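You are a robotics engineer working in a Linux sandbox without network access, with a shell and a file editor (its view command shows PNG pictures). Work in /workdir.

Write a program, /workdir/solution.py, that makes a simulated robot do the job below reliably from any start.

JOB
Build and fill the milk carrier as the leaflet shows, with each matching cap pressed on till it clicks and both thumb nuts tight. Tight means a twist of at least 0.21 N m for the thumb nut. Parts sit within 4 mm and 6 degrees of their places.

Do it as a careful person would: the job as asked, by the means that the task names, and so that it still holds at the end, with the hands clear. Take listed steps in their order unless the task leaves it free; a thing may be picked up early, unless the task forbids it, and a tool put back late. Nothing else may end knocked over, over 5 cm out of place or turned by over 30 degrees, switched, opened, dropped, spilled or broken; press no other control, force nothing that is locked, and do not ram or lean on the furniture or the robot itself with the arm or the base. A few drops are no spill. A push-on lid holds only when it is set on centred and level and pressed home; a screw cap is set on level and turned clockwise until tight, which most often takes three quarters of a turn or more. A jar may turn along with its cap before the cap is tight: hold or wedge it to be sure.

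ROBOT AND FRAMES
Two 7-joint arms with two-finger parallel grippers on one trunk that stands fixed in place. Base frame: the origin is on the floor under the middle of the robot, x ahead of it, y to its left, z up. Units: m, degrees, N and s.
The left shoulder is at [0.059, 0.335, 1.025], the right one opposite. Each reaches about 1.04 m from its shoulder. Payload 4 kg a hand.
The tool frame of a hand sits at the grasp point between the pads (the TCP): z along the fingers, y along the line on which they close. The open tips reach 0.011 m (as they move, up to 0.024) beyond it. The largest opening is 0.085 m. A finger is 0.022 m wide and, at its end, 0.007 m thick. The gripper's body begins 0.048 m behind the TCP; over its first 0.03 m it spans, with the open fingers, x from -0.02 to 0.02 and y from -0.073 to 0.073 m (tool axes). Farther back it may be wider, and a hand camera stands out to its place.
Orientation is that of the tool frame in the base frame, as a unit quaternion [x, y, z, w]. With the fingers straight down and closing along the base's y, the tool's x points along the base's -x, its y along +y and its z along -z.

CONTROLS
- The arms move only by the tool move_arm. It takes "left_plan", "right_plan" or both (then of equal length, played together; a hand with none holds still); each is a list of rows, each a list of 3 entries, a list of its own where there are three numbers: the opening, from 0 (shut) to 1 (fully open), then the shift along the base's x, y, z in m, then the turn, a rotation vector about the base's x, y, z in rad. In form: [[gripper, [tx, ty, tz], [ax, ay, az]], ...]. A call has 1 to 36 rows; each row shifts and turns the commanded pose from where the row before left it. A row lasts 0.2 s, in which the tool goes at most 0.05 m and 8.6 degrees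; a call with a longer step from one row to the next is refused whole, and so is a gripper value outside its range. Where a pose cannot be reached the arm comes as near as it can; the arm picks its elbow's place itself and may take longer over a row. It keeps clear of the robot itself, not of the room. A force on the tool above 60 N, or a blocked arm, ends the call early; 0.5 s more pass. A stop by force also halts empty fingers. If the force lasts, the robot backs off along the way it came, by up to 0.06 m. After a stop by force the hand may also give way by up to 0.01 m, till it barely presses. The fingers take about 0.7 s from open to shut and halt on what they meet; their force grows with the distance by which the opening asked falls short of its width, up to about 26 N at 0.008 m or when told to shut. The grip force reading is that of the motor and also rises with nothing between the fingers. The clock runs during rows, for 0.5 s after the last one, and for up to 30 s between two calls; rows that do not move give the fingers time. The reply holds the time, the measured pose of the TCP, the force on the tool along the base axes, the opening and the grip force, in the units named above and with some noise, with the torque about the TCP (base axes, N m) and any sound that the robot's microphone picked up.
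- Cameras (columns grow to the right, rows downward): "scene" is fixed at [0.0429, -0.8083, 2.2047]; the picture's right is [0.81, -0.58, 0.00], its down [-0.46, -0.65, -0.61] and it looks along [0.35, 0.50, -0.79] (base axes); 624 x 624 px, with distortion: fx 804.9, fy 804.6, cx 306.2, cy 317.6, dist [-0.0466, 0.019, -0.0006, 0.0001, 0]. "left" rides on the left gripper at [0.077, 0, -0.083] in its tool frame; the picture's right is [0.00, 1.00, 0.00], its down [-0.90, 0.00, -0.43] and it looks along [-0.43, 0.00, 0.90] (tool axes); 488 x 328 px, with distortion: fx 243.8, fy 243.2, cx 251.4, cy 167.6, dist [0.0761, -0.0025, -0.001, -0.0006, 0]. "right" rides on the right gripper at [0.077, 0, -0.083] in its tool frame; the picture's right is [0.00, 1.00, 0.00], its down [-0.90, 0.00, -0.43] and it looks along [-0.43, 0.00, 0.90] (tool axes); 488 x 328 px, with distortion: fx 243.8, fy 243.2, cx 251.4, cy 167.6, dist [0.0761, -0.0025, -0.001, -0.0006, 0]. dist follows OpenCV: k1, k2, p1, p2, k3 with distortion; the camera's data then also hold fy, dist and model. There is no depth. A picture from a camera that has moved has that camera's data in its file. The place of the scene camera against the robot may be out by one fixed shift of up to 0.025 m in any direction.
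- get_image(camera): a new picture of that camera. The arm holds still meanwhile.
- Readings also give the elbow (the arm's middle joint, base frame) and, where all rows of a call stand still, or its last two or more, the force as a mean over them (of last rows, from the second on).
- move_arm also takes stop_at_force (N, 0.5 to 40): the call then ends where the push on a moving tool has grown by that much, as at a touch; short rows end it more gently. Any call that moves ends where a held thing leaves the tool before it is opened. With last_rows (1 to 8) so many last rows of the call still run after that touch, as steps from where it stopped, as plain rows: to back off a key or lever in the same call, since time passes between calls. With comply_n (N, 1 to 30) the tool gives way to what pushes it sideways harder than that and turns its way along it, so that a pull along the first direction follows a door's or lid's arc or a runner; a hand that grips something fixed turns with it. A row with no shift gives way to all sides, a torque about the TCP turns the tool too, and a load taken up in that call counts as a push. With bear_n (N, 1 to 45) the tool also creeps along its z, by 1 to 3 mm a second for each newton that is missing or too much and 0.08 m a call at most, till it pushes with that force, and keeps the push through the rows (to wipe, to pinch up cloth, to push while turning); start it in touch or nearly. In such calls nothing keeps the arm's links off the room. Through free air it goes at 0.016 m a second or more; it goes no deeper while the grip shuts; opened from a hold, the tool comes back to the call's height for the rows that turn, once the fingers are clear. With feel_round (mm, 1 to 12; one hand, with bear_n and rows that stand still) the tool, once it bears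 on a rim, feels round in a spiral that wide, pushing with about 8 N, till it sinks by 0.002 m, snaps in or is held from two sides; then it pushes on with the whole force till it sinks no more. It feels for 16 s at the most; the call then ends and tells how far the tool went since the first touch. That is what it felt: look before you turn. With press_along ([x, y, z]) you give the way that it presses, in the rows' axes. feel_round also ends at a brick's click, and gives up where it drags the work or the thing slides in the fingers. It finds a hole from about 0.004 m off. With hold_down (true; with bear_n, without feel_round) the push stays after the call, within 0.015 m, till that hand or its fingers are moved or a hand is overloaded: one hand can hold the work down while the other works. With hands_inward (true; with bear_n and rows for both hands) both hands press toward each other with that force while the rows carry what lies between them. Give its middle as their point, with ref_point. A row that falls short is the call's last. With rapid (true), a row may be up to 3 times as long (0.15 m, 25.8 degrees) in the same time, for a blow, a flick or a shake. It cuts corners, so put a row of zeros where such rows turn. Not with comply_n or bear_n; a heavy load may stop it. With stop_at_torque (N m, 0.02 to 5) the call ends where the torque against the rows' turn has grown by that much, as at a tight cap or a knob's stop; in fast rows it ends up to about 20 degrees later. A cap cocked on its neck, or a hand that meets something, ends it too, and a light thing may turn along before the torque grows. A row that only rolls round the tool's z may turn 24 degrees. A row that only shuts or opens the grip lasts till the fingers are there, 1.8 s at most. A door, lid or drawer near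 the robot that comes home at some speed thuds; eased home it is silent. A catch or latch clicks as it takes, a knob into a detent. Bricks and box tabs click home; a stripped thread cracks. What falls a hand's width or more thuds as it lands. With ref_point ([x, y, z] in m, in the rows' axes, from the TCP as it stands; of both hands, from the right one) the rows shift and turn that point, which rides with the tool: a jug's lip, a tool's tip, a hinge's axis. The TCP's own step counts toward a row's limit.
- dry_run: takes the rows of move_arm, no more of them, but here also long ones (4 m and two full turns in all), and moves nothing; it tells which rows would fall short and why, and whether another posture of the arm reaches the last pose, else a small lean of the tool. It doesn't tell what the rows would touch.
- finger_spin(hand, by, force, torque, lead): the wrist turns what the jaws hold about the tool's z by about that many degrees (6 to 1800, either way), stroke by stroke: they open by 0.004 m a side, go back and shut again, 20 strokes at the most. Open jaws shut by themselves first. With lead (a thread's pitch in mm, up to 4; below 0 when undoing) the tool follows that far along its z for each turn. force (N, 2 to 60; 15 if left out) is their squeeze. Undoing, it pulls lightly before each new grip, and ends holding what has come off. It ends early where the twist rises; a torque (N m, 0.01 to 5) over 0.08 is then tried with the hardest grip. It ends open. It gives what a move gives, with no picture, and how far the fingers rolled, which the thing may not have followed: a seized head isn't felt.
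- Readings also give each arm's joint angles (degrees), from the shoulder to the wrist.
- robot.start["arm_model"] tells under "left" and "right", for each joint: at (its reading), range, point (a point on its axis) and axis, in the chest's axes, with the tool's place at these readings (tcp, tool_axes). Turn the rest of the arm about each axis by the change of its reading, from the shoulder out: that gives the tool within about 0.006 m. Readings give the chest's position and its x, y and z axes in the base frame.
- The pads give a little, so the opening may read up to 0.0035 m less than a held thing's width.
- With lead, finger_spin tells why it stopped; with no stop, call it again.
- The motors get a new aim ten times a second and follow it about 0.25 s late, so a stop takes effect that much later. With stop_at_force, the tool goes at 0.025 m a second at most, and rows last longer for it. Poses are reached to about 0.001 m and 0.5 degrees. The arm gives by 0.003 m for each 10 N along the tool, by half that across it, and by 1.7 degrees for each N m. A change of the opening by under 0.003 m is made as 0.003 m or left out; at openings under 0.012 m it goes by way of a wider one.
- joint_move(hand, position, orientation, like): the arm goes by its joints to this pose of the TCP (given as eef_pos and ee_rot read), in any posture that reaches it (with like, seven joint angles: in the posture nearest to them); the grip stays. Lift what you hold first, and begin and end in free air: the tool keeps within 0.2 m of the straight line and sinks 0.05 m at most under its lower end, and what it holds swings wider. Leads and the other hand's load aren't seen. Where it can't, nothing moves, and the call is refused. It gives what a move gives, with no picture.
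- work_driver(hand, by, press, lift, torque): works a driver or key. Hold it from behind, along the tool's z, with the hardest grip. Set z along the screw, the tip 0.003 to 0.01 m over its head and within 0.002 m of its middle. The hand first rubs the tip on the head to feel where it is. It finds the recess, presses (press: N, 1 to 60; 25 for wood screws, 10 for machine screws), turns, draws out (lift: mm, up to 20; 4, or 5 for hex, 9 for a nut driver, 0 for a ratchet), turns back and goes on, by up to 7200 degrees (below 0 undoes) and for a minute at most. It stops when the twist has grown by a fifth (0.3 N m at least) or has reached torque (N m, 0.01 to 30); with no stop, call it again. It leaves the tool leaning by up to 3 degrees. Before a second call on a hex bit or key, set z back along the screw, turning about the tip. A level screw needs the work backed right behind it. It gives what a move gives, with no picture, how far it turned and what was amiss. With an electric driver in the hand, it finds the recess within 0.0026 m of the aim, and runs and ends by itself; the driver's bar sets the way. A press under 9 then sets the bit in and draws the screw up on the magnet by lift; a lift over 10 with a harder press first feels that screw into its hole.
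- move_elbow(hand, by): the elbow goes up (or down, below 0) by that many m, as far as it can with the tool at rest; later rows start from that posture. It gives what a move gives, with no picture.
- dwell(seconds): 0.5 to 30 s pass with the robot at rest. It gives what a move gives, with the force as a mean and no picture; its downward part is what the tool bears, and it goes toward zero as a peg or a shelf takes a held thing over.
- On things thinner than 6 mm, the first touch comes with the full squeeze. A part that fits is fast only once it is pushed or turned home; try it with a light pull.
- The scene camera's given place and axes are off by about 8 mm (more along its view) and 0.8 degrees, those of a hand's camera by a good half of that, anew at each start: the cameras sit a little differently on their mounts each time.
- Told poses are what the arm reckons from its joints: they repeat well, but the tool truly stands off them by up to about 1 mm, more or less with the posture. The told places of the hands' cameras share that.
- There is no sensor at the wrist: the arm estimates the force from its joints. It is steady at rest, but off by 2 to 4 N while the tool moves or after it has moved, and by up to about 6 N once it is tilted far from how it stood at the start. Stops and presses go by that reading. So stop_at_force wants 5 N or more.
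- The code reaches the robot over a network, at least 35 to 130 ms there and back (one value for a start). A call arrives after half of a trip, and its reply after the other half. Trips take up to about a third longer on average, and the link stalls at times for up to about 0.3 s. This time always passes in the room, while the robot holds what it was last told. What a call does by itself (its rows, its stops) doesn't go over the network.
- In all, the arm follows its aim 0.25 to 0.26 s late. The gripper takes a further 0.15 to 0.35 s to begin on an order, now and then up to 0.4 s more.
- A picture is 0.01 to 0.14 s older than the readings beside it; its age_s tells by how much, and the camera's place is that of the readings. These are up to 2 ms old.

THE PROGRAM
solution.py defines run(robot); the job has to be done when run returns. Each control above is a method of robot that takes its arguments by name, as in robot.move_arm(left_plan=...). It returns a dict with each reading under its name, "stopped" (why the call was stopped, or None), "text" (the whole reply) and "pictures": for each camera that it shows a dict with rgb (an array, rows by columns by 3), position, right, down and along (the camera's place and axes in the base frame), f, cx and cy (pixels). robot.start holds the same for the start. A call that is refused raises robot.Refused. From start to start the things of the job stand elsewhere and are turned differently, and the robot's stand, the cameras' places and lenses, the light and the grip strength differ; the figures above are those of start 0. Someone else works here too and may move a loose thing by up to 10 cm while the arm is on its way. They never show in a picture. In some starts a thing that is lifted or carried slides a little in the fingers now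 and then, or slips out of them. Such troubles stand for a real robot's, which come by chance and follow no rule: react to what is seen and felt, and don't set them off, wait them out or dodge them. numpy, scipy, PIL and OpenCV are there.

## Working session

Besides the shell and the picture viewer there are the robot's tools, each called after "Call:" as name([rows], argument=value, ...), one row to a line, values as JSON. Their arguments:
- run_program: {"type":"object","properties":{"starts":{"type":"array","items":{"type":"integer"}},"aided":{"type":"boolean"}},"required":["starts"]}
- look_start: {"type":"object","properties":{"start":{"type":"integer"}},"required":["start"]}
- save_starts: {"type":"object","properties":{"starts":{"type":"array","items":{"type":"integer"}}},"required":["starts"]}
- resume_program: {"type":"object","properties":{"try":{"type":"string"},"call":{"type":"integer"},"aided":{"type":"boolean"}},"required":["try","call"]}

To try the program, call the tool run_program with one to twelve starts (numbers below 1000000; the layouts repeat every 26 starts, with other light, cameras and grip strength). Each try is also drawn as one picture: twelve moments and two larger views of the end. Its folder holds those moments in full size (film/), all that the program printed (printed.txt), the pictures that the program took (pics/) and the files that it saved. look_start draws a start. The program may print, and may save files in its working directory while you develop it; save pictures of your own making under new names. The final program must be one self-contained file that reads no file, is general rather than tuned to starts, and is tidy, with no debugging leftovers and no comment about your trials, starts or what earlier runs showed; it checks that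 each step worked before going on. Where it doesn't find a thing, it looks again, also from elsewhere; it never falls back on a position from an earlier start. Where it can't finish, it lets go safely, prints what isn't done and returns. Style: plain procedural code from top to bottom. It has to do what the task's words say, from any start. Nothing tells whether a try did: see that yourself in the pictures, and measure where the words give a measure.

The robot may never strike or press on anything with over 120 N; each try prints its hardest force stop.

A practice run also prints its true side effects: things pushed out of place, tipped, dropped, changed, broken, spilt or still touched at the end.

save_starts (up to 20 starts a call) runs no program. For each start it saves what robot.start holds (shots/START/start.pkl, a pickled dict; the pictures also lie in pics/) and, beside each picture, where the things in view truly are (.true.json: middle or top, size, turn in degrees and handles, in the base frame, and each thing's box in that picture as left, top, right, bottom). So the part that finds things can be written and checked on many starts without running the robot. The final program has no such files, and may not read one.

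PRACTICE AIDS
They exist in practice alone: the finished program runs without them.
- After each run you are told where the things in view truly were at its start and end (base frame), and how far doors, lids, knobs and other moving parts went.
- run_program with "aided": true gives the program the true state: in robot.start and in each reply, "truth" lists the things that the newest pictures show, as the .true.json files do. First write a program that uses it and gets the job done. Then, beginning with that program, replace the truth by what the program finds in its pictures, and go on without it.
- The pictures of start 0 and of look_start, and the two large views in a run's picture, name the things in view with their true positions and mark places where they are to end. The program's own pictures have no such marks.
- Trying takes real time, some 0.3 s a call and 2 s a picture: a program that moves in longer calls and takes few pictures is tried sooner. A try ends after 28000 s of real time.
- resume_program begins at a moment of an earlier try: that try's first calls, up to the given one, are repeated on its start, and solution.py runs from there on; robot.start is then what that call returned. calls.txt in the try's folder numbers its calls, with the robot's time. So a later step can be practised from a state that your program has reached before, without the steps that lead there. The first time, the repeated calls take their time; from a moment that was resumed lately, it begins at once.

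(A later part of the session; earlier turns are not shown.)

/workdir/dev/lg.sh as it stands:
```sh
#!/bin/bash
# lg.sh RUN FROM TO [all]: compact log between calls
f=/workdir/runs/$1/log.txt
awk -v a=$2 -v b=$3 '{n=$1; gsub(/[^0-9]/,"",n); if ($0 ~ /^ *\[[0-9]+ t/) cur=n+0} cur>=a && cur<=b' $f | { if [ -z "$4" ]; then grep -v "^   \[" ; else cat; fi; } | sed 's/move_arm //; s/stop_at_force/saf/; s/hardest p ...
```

```bash
cd /workdir; cat src/c_wvision2.py
```

```text
# ---------------------------------------------------------------- finding a thing however it lies

OUTLOOKS = unit(DICE.normal(size=(400, 3)))
FAINT, CLEAR = 0.08, 0.135


def rays_of(view, pixels):
    fx, fy, cx, cy, *lens = view["lens"]
    flat = cv2.undistortPoints(np.reshape(pixels, (-1, 1, 2)).astype(float), np.array([[fx, 0, cx], [0, fy, cy], [0, 0, 1]]), np.array(lens))
    return unit(np.dstack([flat, np.ones((len(flat), 1))]) @ eye_of(view)[:3, :3].T).reshape(*np.shape(pixels)[:-1], 3)


def with_depths(view, boxes):
    """The view with each pixel's distance to the nearest of these boxes or of the fingers."""
    eye, rays = eye_of(view)[:3, 3], rays_of(view, np.indices(view["image"].shape[1::-1]).T[::2, ::2])
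    depths = np.full(rays.shape[:2], 9.0)
    for inverse in np.linalg.inv(np.concatenate([boxes, view["hand"]])):
        start, step = placed(inverse, eye), rays @ inverse[:3, :3].T + 1e-12
        near, far = ((-np.sign(step) - start) / step).max(2), ((np.sign(step) - start) / step).min(2)
        depths = np.where((0 < near) & (near < far), np.minimum(depths, near), depths)
    return dict(view, depths=cv2.erode(depths, np.ones((2, 2))))


def in_sight(view, points):
    """The pixels of points, and whether they lie in the picture with nothing known in front of them."""
    pixels, inside = project(view, points)
    pixels = np.where(inside[..., None], pixels, 0)
    u, v = np.moveaxis((pixels / 2).astype(int), -1, 0)
    return pixels, inside & (np.linalg.norm(points - eye_of(view)[:3, 3], axis=-1) < view["depths"][v, u] + 0.005)


def on_edges(view, points, along):
    """How well points lie on edges of the picture that run along their directions, and whether they are in sight."""
    pixels, seen = in_sight(view, points)
    tangent = unit(project(view, points + 0.001 * along)[0] - pixels)
    return edge_strength(view, pixels, tangent[..., ::-1] * [-1, 1]), seen


def has_colour(view, points, tint):
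    pixels, seen = in_sight(view, points)
    u, v = np.moveaxis((pixels + 0.5).astype(int), -1, 0)
    return seen & ((colour_map(view)[v, u] & abs(tint) > 0) == (tint > 0)), seen


def lines_in(view):
    """The rays to the two ends of each straight edge in a picture, other than those of the fingers."""
    large = cv2.resize(view["image"], None, fx=2, fy=2, interpolation=cv2.INTER_CUBIC)
    found = [cv2.createLineSegmentDetector().detect(np.clip(16 * np.sqrt(np.abs(large[..., k])), 0, 255).astype(np.uint8))[0] for k in (0, 2)]
    ends = np.concatenate([np.zeros((0, 2, 2))] + [lines.reshape(-1, 2, 2) for lines in found if lines is not None]) / 2 - 0.25
    u, v = (ends.mean(1) / 2).astype(int).T
    return rays_of(view, ends[(np.linalg.norm(ends[:, 0] - ends[:, 1], axis=1) > 10) & (view["depths"][v, u] > 0.135)])


def spans(rays, sights):
    """Whether each sight runs between the two rays that go with it."""
    return (sights[..., None, :] * rays).sum(-1).min(-1) > (rays[..., 0, :] * rays[..., 1, :]).sum(-1)


def stray_edges(views, middle, radius, known):
    """The straight edges in space that several views show around a place and that lie on nothing known, best first.

    Any two lines from two views may make an edge; the best edges use up the lines that show them.
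    """
    lines = [lines_in(view) for view in views]
    rays, eyes = np.concatenate(lines), np.repeat([eye_of(view)[:3, 3] for view in views], list(map(len, lines)), axis=0)
    planes, pairs, ends = unit(np.cross(rays[:, 0], rays[:, 1])), [], []
    for i in range(len(rays)):
        reaches = (planes * (eyes - eyes[i])).sum(1)[:, None] / (planes @ rays[i].T + 1e-12)
        edges = eyes[i] + reaches[..., None] * rays[i]
        good = (np.abs(planes @ planes[i]) < 0.985) & (reaches.min(1) > 0.05) & spans(rays, unit(edges.mean(1) - eyes))
        good &= (np.linalg.norm(edges - middle, axis=2).max(1) < radius + 0.1) & (edges[..., 2].min(1) > TABLE - 0.004)
        pairs += [(i, j) for j in np.flatnonzero(good)]
        ends.extend(edges[good])
    pairs, ends = np.reshape(pairs, (-1, 2)).astype(int), np.reshape(ends, (-1, 2, 3))
    steps = ends[:, 1:] - ends[:, :1]
    points = ends[:, :1] + np.linspace(0.05, 0.95, 9)[:, None] * steps
    looks = (on_edges(view, points, unit(steps)) for view in views)
    merit = (sum(((match - 0.3) * seen).mean(1) for match, seen in looks) - 0.8) * np.linalg.norm(steps[:, 0], axis=1) ** 0.5
    order, kept = np.argsort(-merit)[:np.sum(merit > 0)], []
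    while len(order) and len(kept) < 40:
        sights = unit(ends[order[0]] - eyes[:, None])
        in_plane = np.abs(rays @ unit(np.cross(sights[:, 0], sights[:, 1]))[..., None]).max((1, 2)) < 0.005
        used = in_plane & spans(sights, unit(rays.sum(1)))
        if np.median(clear_of(points[order[0]], known)) > 0.003:
            kept.append(ends[order[0]])
        order = order[1:][~used[pairs[order[1:]]].any(1)]
    return kept


def frames_on_edges(model, edges):
    """Frames that put a thing's edge on one of these, and a face next to it through another one, or else level or upright."""
    rows, found = model["edges"], [NOTHING]
    own = np.tile(np.eye(4), (4, len(rows), 1, 1))
    for k, (sign, face) in enumerate(itertools.product((-1, 1), (6, 9))):
        along, normal = sign * rows[:, 3:6], rows[:, face:face + 3]
        own[k, :, :3] = np.stack([along, np.cross(normal, along), normal, rows[:, :3]], -1)
    own = own.reshape(-1, 4, 4)
    beside = [(edge, edge + 0.013 * unit(np.cross(edge[1] - edge[0], [0, 0, s]))) for edge in edges[:8] for s in (-1, 1)]
    for first, second in [*itertools.permutations(edges, 2), *beside, *((edge, edge - [0, 0, 0.013]) for edge in edges[:8])]:
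        along, between_them = unit(first[1] - first[0]), second - first.mean(0)
        normal = np.cross(along, between_them)
        normal = normal[np.argmax(np.linalg.norm(normal, axis=1))]
        if np.linalg.norm(normal) > 0.012 and np.abs(between_them @ unit(normal)).max() < 0.004:
            for normal in (unit(normal), -unit(normal)):
                pair = np.eye(4)
                pair[:3] = np.column_stack([along, np.cross(normal, along), normal, first.mean(0)])
                ends = own[:, :3] @ np.linalg.inv(pair) @ np.vstack([np.vstack([first, second]).T, np.ones(4)])
                fits = ((ends > rows[:, :3].min(0)[:, None] - 0.003) & (ends < rows[:, :3].max(0)[:, None] + 0.003)).all((1, 2))
                found.append(pair @ np.linalg.inv(own[fits]) if normal[2] > -0.3 else NOTHING)
    return np.concatenate(found)


def dyes_of(name):
    return [(colours(THINGS[name]["paint"]) if tint == PAINT else tint, np.array(points)) for tint, points in DYES[THINGS[name]["kind"]]]


def heart_of(name):
    return frame(*dyes_of(name)[0][1].mean(0))


def coloured_points(name, views, middle, radius, step):
    """The points over the table around a place, outside all known things, that have a thing's colour in the views."""
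    points = np.mgrid[-radius:radius:step, -radius:radius:step, 0.006:0.22:step].reshape(3, -1).T + [*middle[:2], TABLE]
    points = points[(placed(np.linalg.inv(THINGS["table"]["at"]), points)[:, :2] * [1, -1]).min(1) > -0.01]
    hits, shown = np.sum([has_colour(view, points, dyes_of(name)[0][0]) for view in views], axis=0)
    points = points[(hits > 1) & (hits > 0.6 * shown)]
    return points[clear_of(points, boxes_but(name)) > 0.001]


def coloured_patches(name, views, middle):
    """Up to three places on the table at which the views show a thing's colour on something unknown, the nearest ones first."""
    points = coloured_points(name, [with_depths(view, boxes_but(name)) for view in views], middle, 0.7, 0.008)
    points, places = points[points[:, 2] < TABLE + 0.05], []
    counts = cKDTree(points).query_ball_point(points, 0.016, return_length=True)
    merit = np.minimum(counts, 12) / (0.3 + np.linalg.norm(points - middle, axis=1))
    for point in points[np.argsort(-merit)]:
        if len(places) < 3 and all(np.linalg.norm(point - place) > 0.09 for place in places):
            places.append(point)
    return places


def frames_on_colour(name, points):
    """Frames, turned at random, that put a thing's coloured skin at some of the points."""
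    if not len(points):
        return NOTHING
    frames = random_frames(DICE.choice(points, 20000))
    frames[:, :3, 3:] -= frames[:, :3, :3] @ DICE.choice(dyes_of(name)[0][1], len(frames))[..., None]
    return frames


def levelled(name, frames, ups):
    """The frames turned about the thing's heart, so that these directions in it point up."""
    axes = np.cross(unit(ups), frames[:, 2, :3])
    turn = frames_at(Rotation.from_rotvec(unit(axes) * np.arcsin(np.linalg.norm(axes, axis=1, keepdims=True))))
    return frames @ heart_of(name) @ turn @ np.linalg.inv(heart_of(name))


def laid_down(name, frames):
    """The frames with the thing turned onto its nearest face and set on the table."""
    ups = frames[:, 2, :3]
    frames = levelled(name, frames, ups * (np.abs(ups) == np.abs(ups).max(1, keepdims=True)))
    frames[:, 2, 3] += TABLE - lowest_of(frames[:, None] @ model_of(name)["boxes"])
    return frames


def marks_of(name, count):
    """So many of a thing's edge points and its coloured points, each set with a table of the outlooks from which the thing doesn't hide them."""
    def exposed(points):
        return np.array([~hidden(eye, points, model["boxes"], 0.005) for eye in 0.3 * OUTLOOKS + heart_of(name)[:3, 3]])

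    model = model_of(name)
    rows = model["edges"][np.linspace(0, len(model["edges"]) - 1, min(count, len(model["edges"]))).astype(int)]
    return rows, exposed(rows[:, :3]), [(tint, points, exposed(points)) for tint, points in dyes_of(name)]


def likeness(name, views, frames, marks):
    """For each frame, by how much the edges and colours that the views show of the thing outweigh those that are missing."""
    rows, exposed, dyes = marks
    axes, merit = frames[:, :3, :3].transpose(0, 2, 1), np.zeros(len(frames))
    points, along, first, second = (rows[:, k:k + 3] @ axes for k in (0, 3, 6, 9))
    points += frames[:, None, :3, 3]
    for view in views:
        eye = eye_of(view)[:3, 3]
        outlook = np.argmax((axes @ (eye - (frames @ heart_of(name))[:, :3, 3])[..., None])[..., 0] @ OUTLOOKS.T, axis=1)
        first_shows, second_shows = (first * (eye - points)).sum(2) > 0, (second * (eye - points)).sum(2) > 0
        shows = np.where((rows[:, 6:9] * rows[:, 9:12]).sum(1) < 0.87, first_shows | second_shows, first_shows ^ second_shows)
        match, seen = on_edges(view, points, along)
        merit += ((match - 0.25) * (shows & seen & exposed[outlook])).mean(1)
        for tint, dyed, bare in dyes:
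            hits, seen = has_colour(view, dyed @ axes + frames[:, None, :3, 3], tint)
            merit += 0.4 * ((hits - 0.8 * seen) * bare[outlook]).mean(1)
    return merit / len(views)


def unrest(name, frames):
    """By how much a thing at each frame would hang in the air, or else be inside another one without having fallen into its place.

    It may have pushed other loose things aside.
    """
    boxes = frames[:, None] @ model_of(name)["boxes"]
    steps = np.linalg.inv(THINGS[name]["at"]) @ frames
    fallen = (np.linalg.norm(steps[:, :2, 3], axis=1) < 0.005) & (steps[:, 2, 2] > 0.99)
    slotted = 0.015 * (np.abs(frames[:, 2, 1]) < 0.65)
    yielding = [each for each in loose_things() if model_of(each) is not model_of(name)]
    inside = np.min([gaps(boxes, boxes_but(name, "rack", "floor", *yielding)), gaps(boxes, boxes_of(["rack", "floor"])) + slotted,
                     np.maximum(gaps(boxes, boxes_of(yielding)), -0.004)], axis=0)
    return np.maximum(gaps(boxes, boxes_but(name)), -inside * ~fallen)


def likeliest(name, views, frames):
    """The likeliest frame for a thing, bred from these by keeping the best ones, flipping them and stirring them."""
    points = model_of(name)["edges"][:, :3]
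    heart, size, few, many = heart_of(name), np.ptp(points, axis=0).max() / 2, marks_of(name, 50), marks_of(name, 250)
    flips = np.array([frame(), frame(tilt=(np.pi, 0)), frame(tilt=(0, np.pi)), frame(yaw=np.pi), frame(tilt=(np.pi / 2, 0))])
    for spread in (0.004, 0.003, 0.002, 0.0015, 0.001, 0.001, 0.0007, 0.0005, 0):
        merit = np.concatenate([likeness(name, views, some, few if len(frames) > 10000 else many) for some in np.array_split(frames, 1 + len(frames) // 1000)])
        best = np.argsort(-merit)[:1500]
        frames, merit = frames[best], merit[best] - 12 * np.maximum(unrest(name, frames[best]) - 0.002 - spread, 0)
        if not spread:
            return frames[np.argmax(merit)], merit.max()
        order = np.argsort(-merit)
        cells = np.round(((frames[order] @ heart)[:, :3] * [size * bool(model_of(name)["symmetry"]), 0, size, 1]).reshape(-1, 12) / 0.004)
        frames = frames[order[np.sort(np.unique(cells, axis=0, return_index=True)[1])][:int(20 + 30000 * spread)]]
        twirl, shift = DICE.normal(size=(2, len(frames) * 24, 3)) * spread
        stirs = frames_at(Rotation.from_rotvec(twirl / size), shift / 2).reshape(-1, 24, 4, 4)
        stirs[:, :len(flips)] = flips
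        frames = (frames[:, None] @ heart @ stirs @ np.linalg.inv(heart)).reshape(-1, 4, 4)


def settle(name, views):
    """Fit a thing to its edges every way, and lay it level where it very nearly is."""
    model = model_of(name)
    size = np.ptp(model["edges"][:, :3], axis=0).max() / 2
    align(name, views, 0.001, np.diag([1, 1, 1, 1 / size, 1 / size, 1 / size])[:6 if model["symmetry"] else 5])
    where = THINGS[name]["at"][None]
    THINGS[name]["at"] = levelled(name, where, where[:, 2, :3] * (np.abs(where[:, 2, :3]) > 0.04 + 0.002 / size))[0]
    height = lowest_of(boxes_of([name])) - TABLE
    if height < 0.003:
        THINGS[name]["at"] = frame(z=-height) @ THINGS[name]["at"]
    if THINGS[name]["kind"] == "bar" and THINGS[name]["at"][2, 2] < 0:
        THINGS[name]["at"] = THINGS[name]["at"] @ frame(z=0.016, tilt=(np.pi, 0))
    align(name, views, 0.001)


def find_leans(views, lost=None):
    """Take from several views how the boards lean in the rack's slots, in case a falling part has knocked them."""
    slots = {name: (y, z) for name, _, y, z in RACK if THINGS[name]["on"] == "rack" and name != lost}
    views = [with_depths(view, boxes_but(lost, *slots)) for view in views]
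    for name, (y, z) in slots.items():
        frames = THINGS["rack"]["at"] @ [frame(dx / 1000, y + dy / 1000, 0.0115 + 0.0002 * abs(lean) * (z > 0.01), tilt=(lean * DEG, 0)) @ frame(z=z - 0.0115)
                                         for dx, dy, lean in itertools.product(range(-3, 4), range(-2, 3), np.arange(-16, 16.1, 0.5))]
        merit = likeness(name, views, np.array([*frames, THINGS[name]["at"]]), marks_of(name, 120))
        best = frames[np.argmax(merit[:-1])]
        if merit.max() > max(merit[-1], 0.02) + 0.03 and apart(THINGS[name]["at"], best)[1] > 2.7 * DEG:
            THINGS[name]["at"] = best


def examine(name, views, middle, radius):
    """Look for a part around a place, however it lies. Returns how well the views show it."""
    known = boxes_but(name)
    views = [with_depths(view, known) for view in views]
    frames = np.array([frame(z=-depth) @ THINGS[name]["at"] for depth in np.arange(0, 0.2, 0.002)])
    if model_of(name)["symmetry"]:
        frames = np.concatenate([frames, frames_on_edges(model_of(name), stray_edges(views, middle, radius, known))])
    else:
        frames = np.concatenate([frames, [frame(*middle[:2] + shift, TABLE) for shift in np.mgrid[-radius:radius:0.004, -radius:radius:0.004].reshape(2, -1).T]])
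    if THINGS[name]["kind"] in ("block", "bottle", "cap", "nut"):
        frames = np.concatenate([frames, frames_on_colour(name, coloured_points(name, views, middle, radius, 0.005))])
    where, merit = likeliest(name, views, np.concatenate([frames, laid_down(name, frames)]))
    if merit > FAINT:
        THINGS[name].update(at=where, on=None)
        settle(name, views)
    return merit
```

```bash
cd /workdir; cat src/c_vision.py
```

```text
# ---------------------------------------------------------------- seeing

def make_view(camera, picture):
    view = {"camera": camera, "image": picture["rgb"].astype(np.float32), "told": np.eye(4), "hand": NOTHING,
            "lens": (picture["f"], picture["fy"], picture["cx"], picture["cy"], *picture["dist"])}
    view["told"][:3] = np.column_stack([picture[key] for key in ("right", "down", "along", "position")])
    if camera in SIDES:
        view["tool"] = tool(camera)
        view["tool"][:3, :3] = view["told"][:3, :3] @ CAMERA_AXES.T
        view["told"][:3, 3] = placed(view["tool"], CAMERA_AT)
        view["hand"] = view["tool"] @ hand_boxes(float(np.clip(reading(camera, "opening"), 0, WIDEST)))[6:]
    return view


def snap(camera):
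    view = make_view(camera, STATE["robot"].get_image(camera=camera)["pictures"][camera])
    if camera in SIDES and HANDS[camera]["holds"]:
        THINGS[HANDS[camera]["holds"]]["at"] = view["tool"] @ HANDS[camera]["grip"]
    return view


def moved(where, twist):
    """The frame shifted and turned in its own axes."""
    step = np.eye(4)
    step[:3, :3], step[:3, 3] = cv2.Rodrigues(np.array(twist[3:], float))[0], twist[:3]
    return where @ step


def eye_of(view):
    return moved(view["told"], HANDS[view["camera"]]["mount"]) if view["camera"] in SIDES else view["told"]


def project(view, points, eye=None):
    """The pixels of points, and whether they lie in the picture."""
    eye = eye_of(view) if eye is None else eye
    local = (points - eye[:3, 3]) @ eye[:3, :3]
    fx, fy, cx, cy, k1, k2, p1, p2, k3 = view["lens"]
    x, y = local[..., 0] / np.maximum(local[..., 2], 0.005), local[..., 1] / np.maximum(local[..., 2], 0.005)
    r = np.minimum(x * x + y * y, 3.0)
    scale = 1 + r * (k1 + r * (k2 + r * k3))
    u = fx * (x * scale + 2 * p1 * x * y + p2 * (r + 2 * x * x)) + cx
    v = fy * (y * scale + 2 * p2 * x * y + p1 * (r + 2 * y * y)) + cy
    (rows, columns), rim = view["image"].shape[:2], view.get("rim", 3)
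    return np.stack([u, v], -1), (local[..., 2] > 0.02) & (u > rim) & (u < columns - 1 - rim) & (v > rim) & (v < rows - 1 - rim)


def tints(view):
    logs = np.log(cv2.GaussianBlur(view["image"], (0, 0), 0.8) + 4)
    return np.dstack([logs[..., 0] - logs[..., 1], logs[..., 1] - logs[..., 2], logs[..., 1]])


def table_grey(views):
    """The most common nearly neutral tint of middling brightness."""
    samples = np.vstack([tints(view)[::3, ::3].reshape(-1, 3) for view in views])
    samples = samples[(np.abs(samples - [0.02, 0.06, 4.65]) < [0.16, 0.16, 0.55]).all(1)]
    grey = np.median(samples, axis=0)
    for width in (0.08, 0.05, 0.04):
        grey = np.median(samples[(np.abs(samples - grey)[:, :2] < width).all(1)], axis=0)
    return grey


def colour_map(view):
    """For each pixel, one bit for each colour that it may have."""
    if "colours" not in view:
        tint = tints(view) - STATE.get(view["camera"] + " grey", table_grey([view]))
        view["colours"] = sum(2 ** bit * (cv2.inRange(tint, np.array(span[::2], float), np.array(span[1::2], float)) > 0)
                              for bit, span in enumerate(COLOURS.values()))
    return view["colours"]


def cover_map(view, names):
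    """For each pixel, the height of the tallest known thing or finger that it shows."""
    cover = np.zeros(view["image"].shape[:2], np.float32)
    boxes = np.concatenate([boxes_of(names), view["hand"]])
    corners = (boxes[:, None, :3] @ np.array(list(itertools.product((-1, 1), (-1, 1), (-1, 1), (1,))))[..., None])[..., 0]
    pixels, tops = np.clip(project(view, corners)[0], -2000, 2000), corners[..., 2].max(1)
    for i in np.argsort(tops):
        cv2.fillConvexPoly(cover, cv2.convexHull(pixels[i].round().astype(np.int32)), float(tops[i]))
    return cv2.dilate(cover, np.ones((5, 5), np.uint8))


def movables(but=()):
    return [name for name in THINGS if name not in ("table", "leaflet", *but)]


def probe(views, covers, samples, spots, is_round):
    """For a thing at each of the spots (x, y, z, yaw): in how many views each sample has its colour, and in how many it shows."""
    wanted = samples[:, 3].round().astype(int)
    hits, shown = np.zeros((2, len(spots), len(samples)))
    for view, cover in zip(views, covers):
        away = view["told"][:2, 3] - spots[:, :2]
        turn = np.exp(1j * (np.arctan2(away[:, 1:], away[:, :1]) if is_round else spots[:, 3:])) * (samples[:, 0] + 1j * samples[:, 1])
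        points = spots[:, None, :3] + np.stack([turn.real, turn.imag, 0 * turn.real + samples[:, 2]], -1)
        pixels, inside = project(view, points)
        u, v = np.where(inside[..., None], pixels + 0.5, 0).astype(int).transpose(2, 0, 1)
        inside &= cover[v, u] < points[..., 2] + 0.001
        hits += inside & ((colour_map(view)[v, u] & np.abs(wanted) > 0) == (wanted > 0))
        shown += inside
    return hits, shown


def candidates(of_kind, views, middle, radius, step=0.005, yaws=None):
    """Frames within the radius at which the colours fit this kind of thing, best first, with their scores."""
    model, covers = KINDS[of_kind], [cover_map(view, movables()) for view in views]
    samples, is_round = model["probes"], not model["symmetry"]
    if yaws is None:
        yaws = np.arange(0, model["symmetry"] or 0.1, min(1.5 * step / model["radius"], 20 * DEG))
    grid = np.mgrid[-radius:radius:step, -radius:radius:step].reshape(2, -1).T
    grid = grid[np.linalg.norm(grid, axis=1) < radius] + middle[:2]
    grid = np.column_stack([grid, np.full(len(grid), model["height"]), np.full(len(grid), yaws[len(yaws) // 2])])
    hits, shown = probe(views, covers, samples[:1], grid, is_round)
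    grid = grid[(hits[:, 0] > 0.3 * shown[:, 0]) | (of_kind == "table")]
    spots, scores = [], []
    for yaw in yaws:
        spots.append(np.column_stack([grid[:, :3], np.full(len(grid), yaw)]))
        hits, shown = probe(views, covers, samples, spots[-1], is_round)
        scores.append(((hits + 0.1) / (shown + 0.2)) @ samples[:, 4])
    spots, scores = np.vstack(spots), np.concatenate(scores)
    while len(spots) and scores.max() > 0.55:
        best = np.argmax(scores)
        yield frame(*spots[best]), scores[best]
        keep = np.linalg.norm((spots - spots[best])[:, :2], axis=1) > 0.025
        spots, scores = spots[keep], scores[keep]


def trace(view, name, span):
    """The points on a thing's edges that the view shows, their pixels and normals, and the contrast along each normal."""
    edges, where, eye = model_of(name)["edges"], THINGS[name]["at"], eye_of(view)
    points = placed(where, edges[:, :3])
    along, first, second = (edges[:, 3:12].reshape(-1, 3, 3) @ where[:3, :3].T).transpose(1, 0, 2)
    sight = eye[:3, 3] - points
    distance = np.linalg.norm(sight, axis=1)
    widths = np.column_stack([(first * sight).sum(1), (second * sight).sum(1)]) * edges[:, 12:] * view["lens"][0] / distance[:, None] ** 2
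    outline = widths[:, 0] * widths[:, 1] < 0
    crease = (widths.min(1) > 2) & ((first * second).sum(1) < 0.87)
    pixels, inside = project(view, points)
    tangent = project(view, points + 0.001 * along)[0] - pixels
    keep = np.flatnonzero(inside & (outline | crease) & (np.linalg.norm(tangent, axis=1) > 0.3e-3 * view["lens"][0] / distance))
    if len(keep):
        keep = keep[~hidden(eye[:3, 3], points[keep], np.concatenate([boxes_of(movables([name])), view["hand"]]))]
    if len(keep):
        keep = keep[~hidden(eye[:3, 3], points[keep], boxes_of([name]), 0.006)]
    if not len(keep):
        return None
    pixels, tangent = pixels[keep], unit(tangent[keep])
    normal = tangent[:, ::-1] * [-1, 1]
    half = int(4 * (np.clip(1.5 * span * view["lens"][0] / distance[keep].min(), 0, 45) + 4))
    line = pixels[:, None] + normal[:, None] * (np.arange(-half - 3, half + 4) / 4)[:, None]
    profile = sum(cv2.remap(view["image"], *(line + k * tangent[:, None]).astype(np.float32).transpose(2, 0, 1), cv2.INTER_CUBIC,
                            borderMode=cv2.BORDER_REPLICATE) for k in (-1, 0, 1)) / 3
    contrast = np.linalg.norm(profile[:, 6:] - profile[:, :-6], axis=2)
    level = cv2.blur(profile.mean(2), (25, 1))[:, 3:-3]
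    return {"view": view, "points": edges[keep, :3], "pixels": pixels, "normal": normal, "contrast": contrast / (level + 30)}


def trace_all(views, name, span):
    """The traces of a thing and of the boards that it carries, with their points in its own frame."""
    traces = []
    for view, part in itertools.product(views, members(name)):
        seen = trace(view, part, span) if part == name or THINGS[part]["kind"] not in LOOSE else None
        if seen:
            traces.append(dict(seen, points=placed(np.linalg.inv(THINGS[name]["at"]) @ THINGS[part]["at"], seen["points"])))
    return traces


def shifts(seen, where, eye=None):
    """How far along their normals the traced points lie, in pixels, with the thing at another frame."""
    return ((project(seen["view"], placed(where, seen["points"]), eye)[0] - seen["pixels"]) * seen["normal"]).sum(1)


def peaks(seen, near, width):
    """The place of the best edge within `width` pixels of `near` on each normal, and its weight."""
    contrast = seen["contrast"]
    half, rows = contrast.shape[1] // 2, np.arange(len(contrast))
    away = (np.arange(-half + 1, half) / 4 - near[:, None]) / width
    top = (contrast[:, 1:-1] >= contrast[:, 2:]) & (contrast[:, 1:-1] > contrast[:, :-2]) & (np.abs(away) < 1)
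    merit = top * contrast[:, 1:-1] * (1 - 0.7 * away ** 2)
    index = np.argmax(merit, axis=1) + 1
    before, peak, after = contrast[rows, index - 1], contrast[rows, index], contrast[rows, index + 1]
    place = (index - half + 0.5 * (before - after) / np.minimum(before - 2 * peak + after, -1e-9)) / 4
    weight = (merit.max(1) > 0) * np.clip((peak - 0.04) / 0.15, 0, 1)
    return np.where(weight > 0, place, near), weight


def edge_strength(view, pixels, normals):
    """How well pixels lie on edges that run across these normals: near 1 on clear edges and 0 off them."""
    if "tensor" not in view:
        image = cv2.GaussianBlur(cv2.resize(view["image"], None, fx=3, fy=3, interpolation=cv2.INTER_CUBIC), (0, 0), 2)
        dy, dx = np.gradient(image, 1 / 3, axis=(0, 1))
        tensor = np.dstack([(dx * dx).sum(2), 2 * (dx * dy).sum(2), (dy * dy).sum(2)])
        usual = cv2.GaussianBlur(tensor[..., 0] + tensor[..., 2], (0, 0), 8) + (0.02 * (image.mean(2) + 30)) ** 2
        view["tensor"] = tensor / (2.5 * usual[..., None])
    u, v = np.moveaxis((3 * pixels + 1.5).astype(int), -1, 0)
    return np.minimum((view["tensor"][v, u] * (normals[..., [0, 0, 1]] * normals[..., [0, 1, 1]])).sum(-1), 1.2)


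def edge_match(view, frames, points, normals, weights):
    """For each frame, the weighted mean edge strength at a thing's points."""
    pixels, inside = project(view, points @ frames[:, :3, :3].transpose(0, 2, 1) + frames[:, None, :3, 3])
    return (inside * edge_strength(view, pixels * inside[..., None], normals)) @ weights / np.maximum(inside @ weights, 0.7 * weights.sum())


def on_table(name):
    """The ways in which a thing can move on the table, each scaled to move its edges by about one unit."""
    model, axes = model_of(name), THINGS[name]["at"][:3, :3]
    ways = np.kron(np.diag([1, 1 / model["radius"]]), axes)
    return ways[[0, 1, 5] if model["symmetry"] or abs(axes[2, 2]) < 0.95 else [0, 1]]


def align(name, views, span, ways=None, stiffness=None):
    """Move a thing's model onto its edges in the views, by up to `span` in each of the ways.

    Returns the share of its edge points that lie on edges and the uncertainty of each way.
    """
    ways = on_table(name) if ways is None else ways
    stiffness = np.full(len(ways), 0.3 / span) if stiffness is None else stiffness
    start, total = THINGS[name]["at"], np.zeros(len(ways))
    for coarse in (True, False):
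        traces = trace_all(views, name, span if coarse else 0.001)
        if not traces:
            return 0.0, np.full(len(ways), span)
        slopes = [np.column_stack([shifts(seen, moved(start, (total + 1e-4 * way) @ ways)) for way in np.eye(len(ways))]) / 1e-4 for seen in traces]
        slope, step = np.vstack(slopes), np.zeros(len(ways))
        if coarse:
            count = min(len(ways), 3)
            steps = int(np.clip(span * np.percentile(np.abs(slope[:, :count]).max(1), 80), 2, 11 if count == 3 else 30))
            grid = np.array(list(itertools.product(np.linspace(-span, span, 2 * steps + 1), repeat=count)), np.float32)
            merit = np.zeros(len(grid))
            for seen, part in zip(traces, slopes):
                few = slice(None, None, 1 + len(slope) // 500)
                contrast = np.tanh(seen["contrast"][few] / 0.25)
                index = np.clip(4 * grid @ part[few, :count].T.astype(np.float32) + contrast.shape[1] / 2, 0, contrast.shape[1] - 1)
                merit += contrast[np.arange(len(contrast)), index.astype(int)].sum(1)
            step[:count] = grid[np.argmax(merit * (1 - 0.03 * (grid ** 2).sum(1) / span ** 2))]
        for width in (2.5, 2.0) if coarse else (1.5, 1.5):
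            place, weight = np.hstack([peaks(seen, part @ step, width) for seen, part in zip(traces, slopes)])
            for _ in range(4):
                trust = weight / (1 + ((place - slope @ step) / (0.3 * width)) ** 2)
                normal = slope.T @ (slope * trust[:, None]) + np.diag(stiffness ** 2)
                step = np.linalg.solve(normal, slope.T @ (trust * place) - stiffness ** 2 * total)
        total = total + step
        set_frame(name, moved(start, total @ ways))
    share = np.mean((weight > 0.3) * (np.abs(place - slope @ step) < 0.8)) * min(1, len(place) / 12)
    return share, 0.5 * np.sqrt(np.diag(np.linalg.inv(normal)))


def search(of_kind, count, views, middle, radius, span=0.006, least=1.15, **grid):
    """The frames of up to `count` new things of a kind within the radius, whose colours and edges both fit."""
    tried = []
    for where, score in itertools.islice(candidates(of_kind, views, middle, radius, **grid), 2 * count + 4):
        add_thing("trial", of_kind, where)
        share = align("trial", views, span)[0]
        tried.append((score + share, THINGS.pop("trial")["at"]))
    taken, found = boxes_of(movables() if of_kind in LOOSE else []), []
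    for merit, where in sorted(tried, key=lambda trial: -trial[0]):
        boxes = where @ KINDS[of_kind]["boxes"]
        if merit > least and len(found) < count and gaps(boxes[None], taken)[0] > -0.006:
            found.append(where)
            taken = np.concatenate([taken, boxes])
    return found


def search_edges(name, views, radius, turn):
    """Look for a known thing around its last place by its edges alone. Returns whether it was found."""
    start, tried = THINGS[name]["at"], []
    grid = np.mgrid[-radius:radius:0.002, -radius:radius:0.002].reshape(2, -1).T
    grid = np.array([frame(x, y) for x, y in grid if np.hypot(x, y) < radius])
    traces = trace_all(views, name, 0.001)
    few = slice(None, None, 1 + sum(len(seen["points"]) for seen in traces) // 240)
    weights = [np.ones(len(seen["points"][few])) for seen in traces]
    for yaw in np.arange(-turn, turn, 0.003 / model_of(name)["radius"]):
        frames = grid @ start @ frame(yaw=yaw)
        merit = sum(edge_match(seen["view"], frames, seen["points"][few], seen["normal"][few], weight) * weight.sum() for seen, weight in zip(traces, weights))
        tried.append((np.max(merit), frames[np.argmax(merit)]))
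    best, most = start, 0.5
    for _, where in sorted(tried, key=lambda trial: -trial[0])[:8]:
        set_frame(name, where)
        share = align(name, views, 0.003)[0]
        if share > most:
            best, most = THINGS[name]["at"], share
    set_frame(name, best)
    return best is not start


def paint_of(name, views):
    """Whether a bottle's label or a cap is red or green; None if the views don't show it."""
    spot = np.array([[*THINGS[name]["at"][:3, 3], 0]])
    samples = model_of(name)["probes"]
    samples = samples[samples[:, 3] == PAINT]
    covers = [cover_map(view, movables([name])) for view in views]
    red, green = (probe(views, covers, samples * [1, 1, 1, colours(paint) / PAINT, 1], spot, True)[0].sum() for paint in ("red", "green"))
    return "red" if red > 2 * green + 1 else "green" if green > 2 * red + 1 else None


def trace_pads(view, span):
    """The trace of the shut pads, at the depth at which they fit the view best."""
    options = []
    for depth in (0, -span / 2.5, span / 2.5):
        add_thing("pads", "pads", view["tool"] @ PADS @ frame(z=depth))
        options.append((align("pads", [view], span, np.eye(6)[:2])[0], trace(view, "pads", 0.001)))
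    del THINGS["pads"]
    return max(options, key=lambda option: option[0])[1]


def calibrate(views):
    """Fit the mounts of the hands' cameras to the edges of the floor and of the shut pads."""
    blends = []
    for side in SIDES:
        own = [view for view in views if view["camera"] == side]
        blends += [dict(view, image=np.mean([each["image"] for each in own], axis=0), hand=NOTHING) for view in own[:1]]
    for floor_span, pad_span in ((0.016, None), (0.002, 0.012), (0.002, 0.002), (0.001, 0.001)):
        floor, found = THINGS["floor"]["at"], []
        for view in views:
            if align("floor", [view], floor_span)[0] > 0.4:
                found.append((None, trace(view, "floor", 0.001)))
            THINGS["floor"]["at"] = floor
        found += [(view["tool"] @ PADS, trace_pads(view, pad_span)) for view in blends if pad_span]
        found = [(where, seen, *peaks(seen, np.zeros(len(seen["points"])), 1.5)) for where, seen in found if seen]

        def misfit(values):
            at, mount = moved(floor, values[12:] @ on_table("floor")), dict(zip(SIDES, values[:12].reshape(2, 6)))
            errors = [(shifts(seen, at if where is None else where, moved(seen["view"]["told"], mount[seen["view"]["camera"]])) - place) * weight
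                      for where, seen, place, weight in found]
            return np.concatenate(errors + [values * ([100, 100, 100, 50, 50, 50] * 2 + [10] * 3)])

        values = np.concatenate([HANDS[side]["mount"] for side in SIDES] + [np.zeros(3)])
        values = least_squares(misfit, values, loss="soft_l1", f_scale=0.3, x_scale=1e-3, max_nfev=25).x
        THINGS["floor"]["at"] = moved(floor, values[12:] @ on_table("floor"))
        for side, mount in zip(SIDES, values[:12].reshape(2, 6)):
            HANDS[side]["mount"] = mount
```

```bash
cd /workdir; bash dev/lg.sh 040_start2 176 186 a | cut -c1-150; bash dev/lg.sh 040_start2 200 244 a | cut -c1-150 | grep -v joint_move;  bash dev/lg.sh 040_start2 266 274 a | cut -c1-150;
```

```text
[176 t379 p54] leans []
[176 t379 p54] LOOKED end board 1 True merit 0.33 [705.4,303.8,782.6] rot[-103,6.9,-5.5] views 50 54 53s
[176 t379 p54] SET ASIDE end board 1
[176 t379 p54] plan aside end board 1 ['left','right'] 12s
[176 t379 p54] TAKE end board 1 left 1.9 grip [-40,-17,-13] rot[-69.3,-69.3,-69.3] to pass
   [177 t412] left 12 {} pos[665.8,309.7,933.7] F[-0.5,0.3,-1.5] op42.9 j[4,48,21,56,-28,83,-66]   
   [179 t414] left 4 {} pos[665.7,309.3,840.7] F[0.4,0,-0.6] op42.9 j[4,53,19,64,-30,71,-62]   
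[180 t414 p56] align end board 1 [56] 0.003 share 0.65 d [0.2,-0.6,2.4] rot[0,1.6,0.4]
   [181 t416] left 10 {'saf': 8} pos[665,303.8,801.8] F[0,0.8,1.5] op42.9 j[4,56,18,66,-30,67,-60]   
   [182 t418] left 2 {} pos[665.1,303.8,802.3] F[0.1,0.6,1.5] op0 j[4,56,18,66,-30,67,-60]   
   [183 t420] left 2 {} pos[665,303.8,802.3] F[-0.1,0.7,1.5] op30.7 j[4,56,18,66,-30,67,-60]   
   [184 t421] left 5 {} pos[666.4,313.6,841.7] F[0.4,0,-1] op30.7 j[3,53,19,63,-29,71,-61]   
   [185 t426] left 19 {} pos[657.7,360.6,1005.6] F[0.4,-0.6,-0.9] op0 j[2,31,10,74,-6,62,5]   
[200 t449 p61] leans []
[200 t449 p61] LOOKED end board 1 True merit 0.34 [705.3,304,782.4] rot[-102.9,6.9,-5.5] views 57 61 32s
[200 t449 p61] took False
[200 t449 p61] plan aside end board 1 ['left','right'] 12s
[200 t449 p61] TAKE end board 1 left 3.5 grip [40,-17,-13] rot[-69.3,-69.3,-69.3] to pass
   [201 t483] left 12 {} pos[719.6,315.2,947.5] F[-0.1,-0.3,-1.8] op42.9 j[0,60,12,28,-19,97,-57]   
   [202 t485] left 6 {} pos[734.9,298.7,934.3] F[-0.6,0.2,-1.8] op42.9 j[0,59,12,33,-24,90,-75]   
   [204 t486] left 4 {} pos[744.6,299.3,840.7] F[0.3,-0.1,-0.6] op42.9 j[0,66,12,34,-24,84,-74]   
[205 t486 p63] align end board 1 [63] 0.003 share 0.56 d [-1.6,-0.4,1.8] rot[0,1.6,0.4]
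   [206 t489] left 10 {'saf': 8} pos[741.8,290.7,802.2] F[0.5,0.5,-0.2] op42.9 j[1,68,14,37,-26,80,-71]   
   [207 t491] left 2 {} pos[741.7,290.9,802.3] F[0,0.6,0] op24.3 j[1,68,14,37,-26,80,-71]   
   [208 t492] left 4 {'saf': 20} pos[742.1,290.4,821.8] F[-0.5,-0.8,-4.3] op24 j[1,67,14,36,-25,82,-72]   
[208 t492 p63] took True
[208 t492 p63] HAND OVER end board 1 right at [641.5,219.7,862.3] rot[6.7,95.4,-141] grip [-26.6,0,136.7] rot[179.8,0,9.4]
   [212 t500] left 12 {} pos[707,256.1,881] F[-0.6,-1.3,-1.9] op24 j[17,61,36,41,-30,88,-26]   
   [214 t504] left 12 {} pos[649.5,233,876.8] F[0.4,-0.2,-2.8] op24 j[25,41,26,85,-23,46,43]   
   [215 t507] left 11 {} pos[598.4,234.7,866.8] F[-0.1,0.7,-1.5] op24 j[-6,37,-5,96,-30,40,110]   
[216 t507 p64] route 2.5s
   [228 t525] right 12 {} pos[531.1,-361.9,1003.2] F[0.4,0.8,0.1] op30.4 j[-6,34,-26,75,31,89,-88]   
   [231 t530] right 12 {} pos[616.1,-145.6,1005.2] F[1.1,0.4,0.3] op30.4 j[-3,57,-8,38,-33,105,-140]   
   [232 t533] right 9 {} pos[680.4,55.8,934.9] F[3.7,-3,2.5] op30.4 j[3,68,-16,49,-55,73,-152]   
   [233 t534] right 11 {'saf': 8} pos[677.6,60.2,930] F[1.4,1,2] op30.4 j[3,67,-17,52,-56,71,-150]  stopped in row 4 
   [234 t535] right 2 {} pos[678.5,59.4,930.8] F[0.3,0.4,1.8] op30.4 j[3,67,-17,52,-56,71,-150]   
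   [235 t537] right 5 {} pos[683.7,23.2,945.8] F[0.2,2.4,-0.9] op30.4 j[0,66,-16,51,-55,74,-151]   
[236 t537 p65] route 2.2s
   [237 t542] right 12 {} pos[804.9,97.2,1106] F[-0.4,2,2.8] op30.4 j[10,50,-16,56,-62,33,-138]   
   [238 t546] right 12 {} pos[732.4,16.1,988.9] F[-0.8,1.4,0.1] op30.4 j[-1,52,-17,73,-70,46,-152]   
   [239 t548] right 7 {} pos[675.7,62.6,926] F[1.6,1.7,0.5] op30.4 j[3,67,-16,53,-57,70,-150]   
   [240 t550] right 10 {'saf': 8} pos[670,99.8,911.3] F[0.7,-0.6,2] op30.4 j[7,69,-17,52,-58,68,-150]   
   [241 t552] right 2 {} pos[670,99.8,911.1] F[0.1,0.9,0.7] op0 j[6,69,-17,52,-58,68,-149]   
   [242 t553] right 2 {} pos[670,99.7,911.1] F[0.1,0.9,0.7] op17.9 j[6,69,-17,52,-58,68,-149]   
   [243 t554] right 5 {} pos[674.8,63.2,926.3] F[-0.5,2,0] op17.9 j[3,68,-17,52,-57,71,-149]   
[243 t554 p65] PUT DOWN [704,306,782.4] rot[-102.8,8.3,-6.6]
[243 t554 p65] route 2.4s
   [244 t560] right 12 {} pos[545.1,-188,1001.2] F[-2.2,1.2,0.3] op17.9 j[-11,27,-12,90,-31,63,-105]   
[266 t608 p71] leans []
[266 t608 p71] LOOKED end board 1 True merit 0.33 [706.2,304.2,782.3] rot[-102.8,7.8,-6.2] views 67 71 31s
[266 t608 p71] handed False
[266 t608 p71] plan aside end board 1 ['left','right'] 12s
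[266 t608 p71] TAKE end board 1 left 4.9 grip [-40,-21,-13] rot[-69.3,69.3,69.3] to pass
   [267 t640] left 12 {} pos[670.7,315.4,937.8] F[0.2,1.5,-0.5] op42.9 j[-4,47,2,56,-14,79,99]   
   [268 t642] left 2 {} pos[666.7,311.5,934] F[0,0.1,-0.9] op42.9 j[-5,48,0,55,-13,80,106]   
   [270 t643] left 3 {} pos[667,311.4,843.8] F[-0.9,-0.1,-0.6] op42.9 j[-5,53,-1,62,-13,68,108]   
[271 t643 p73] align end board 1 [73] 0.003 share 0.49 d [0,0,-0.2] rot[0,-0.7,-0.2]
[271 t643 p73] FIND AGAIN end board 1
   [272 t646] left 12 {} pos[673.1,339.1,934.9] F[0.2,1.1,0.2] op0 j[2,41,14,69,-19,65,56]   
   [273 t648] left 9 {} pos[677.4,359.8,984.2] F[1.1,-0.3,-0.7] op0 j[11,40,29,64,-20,71,13]   
```

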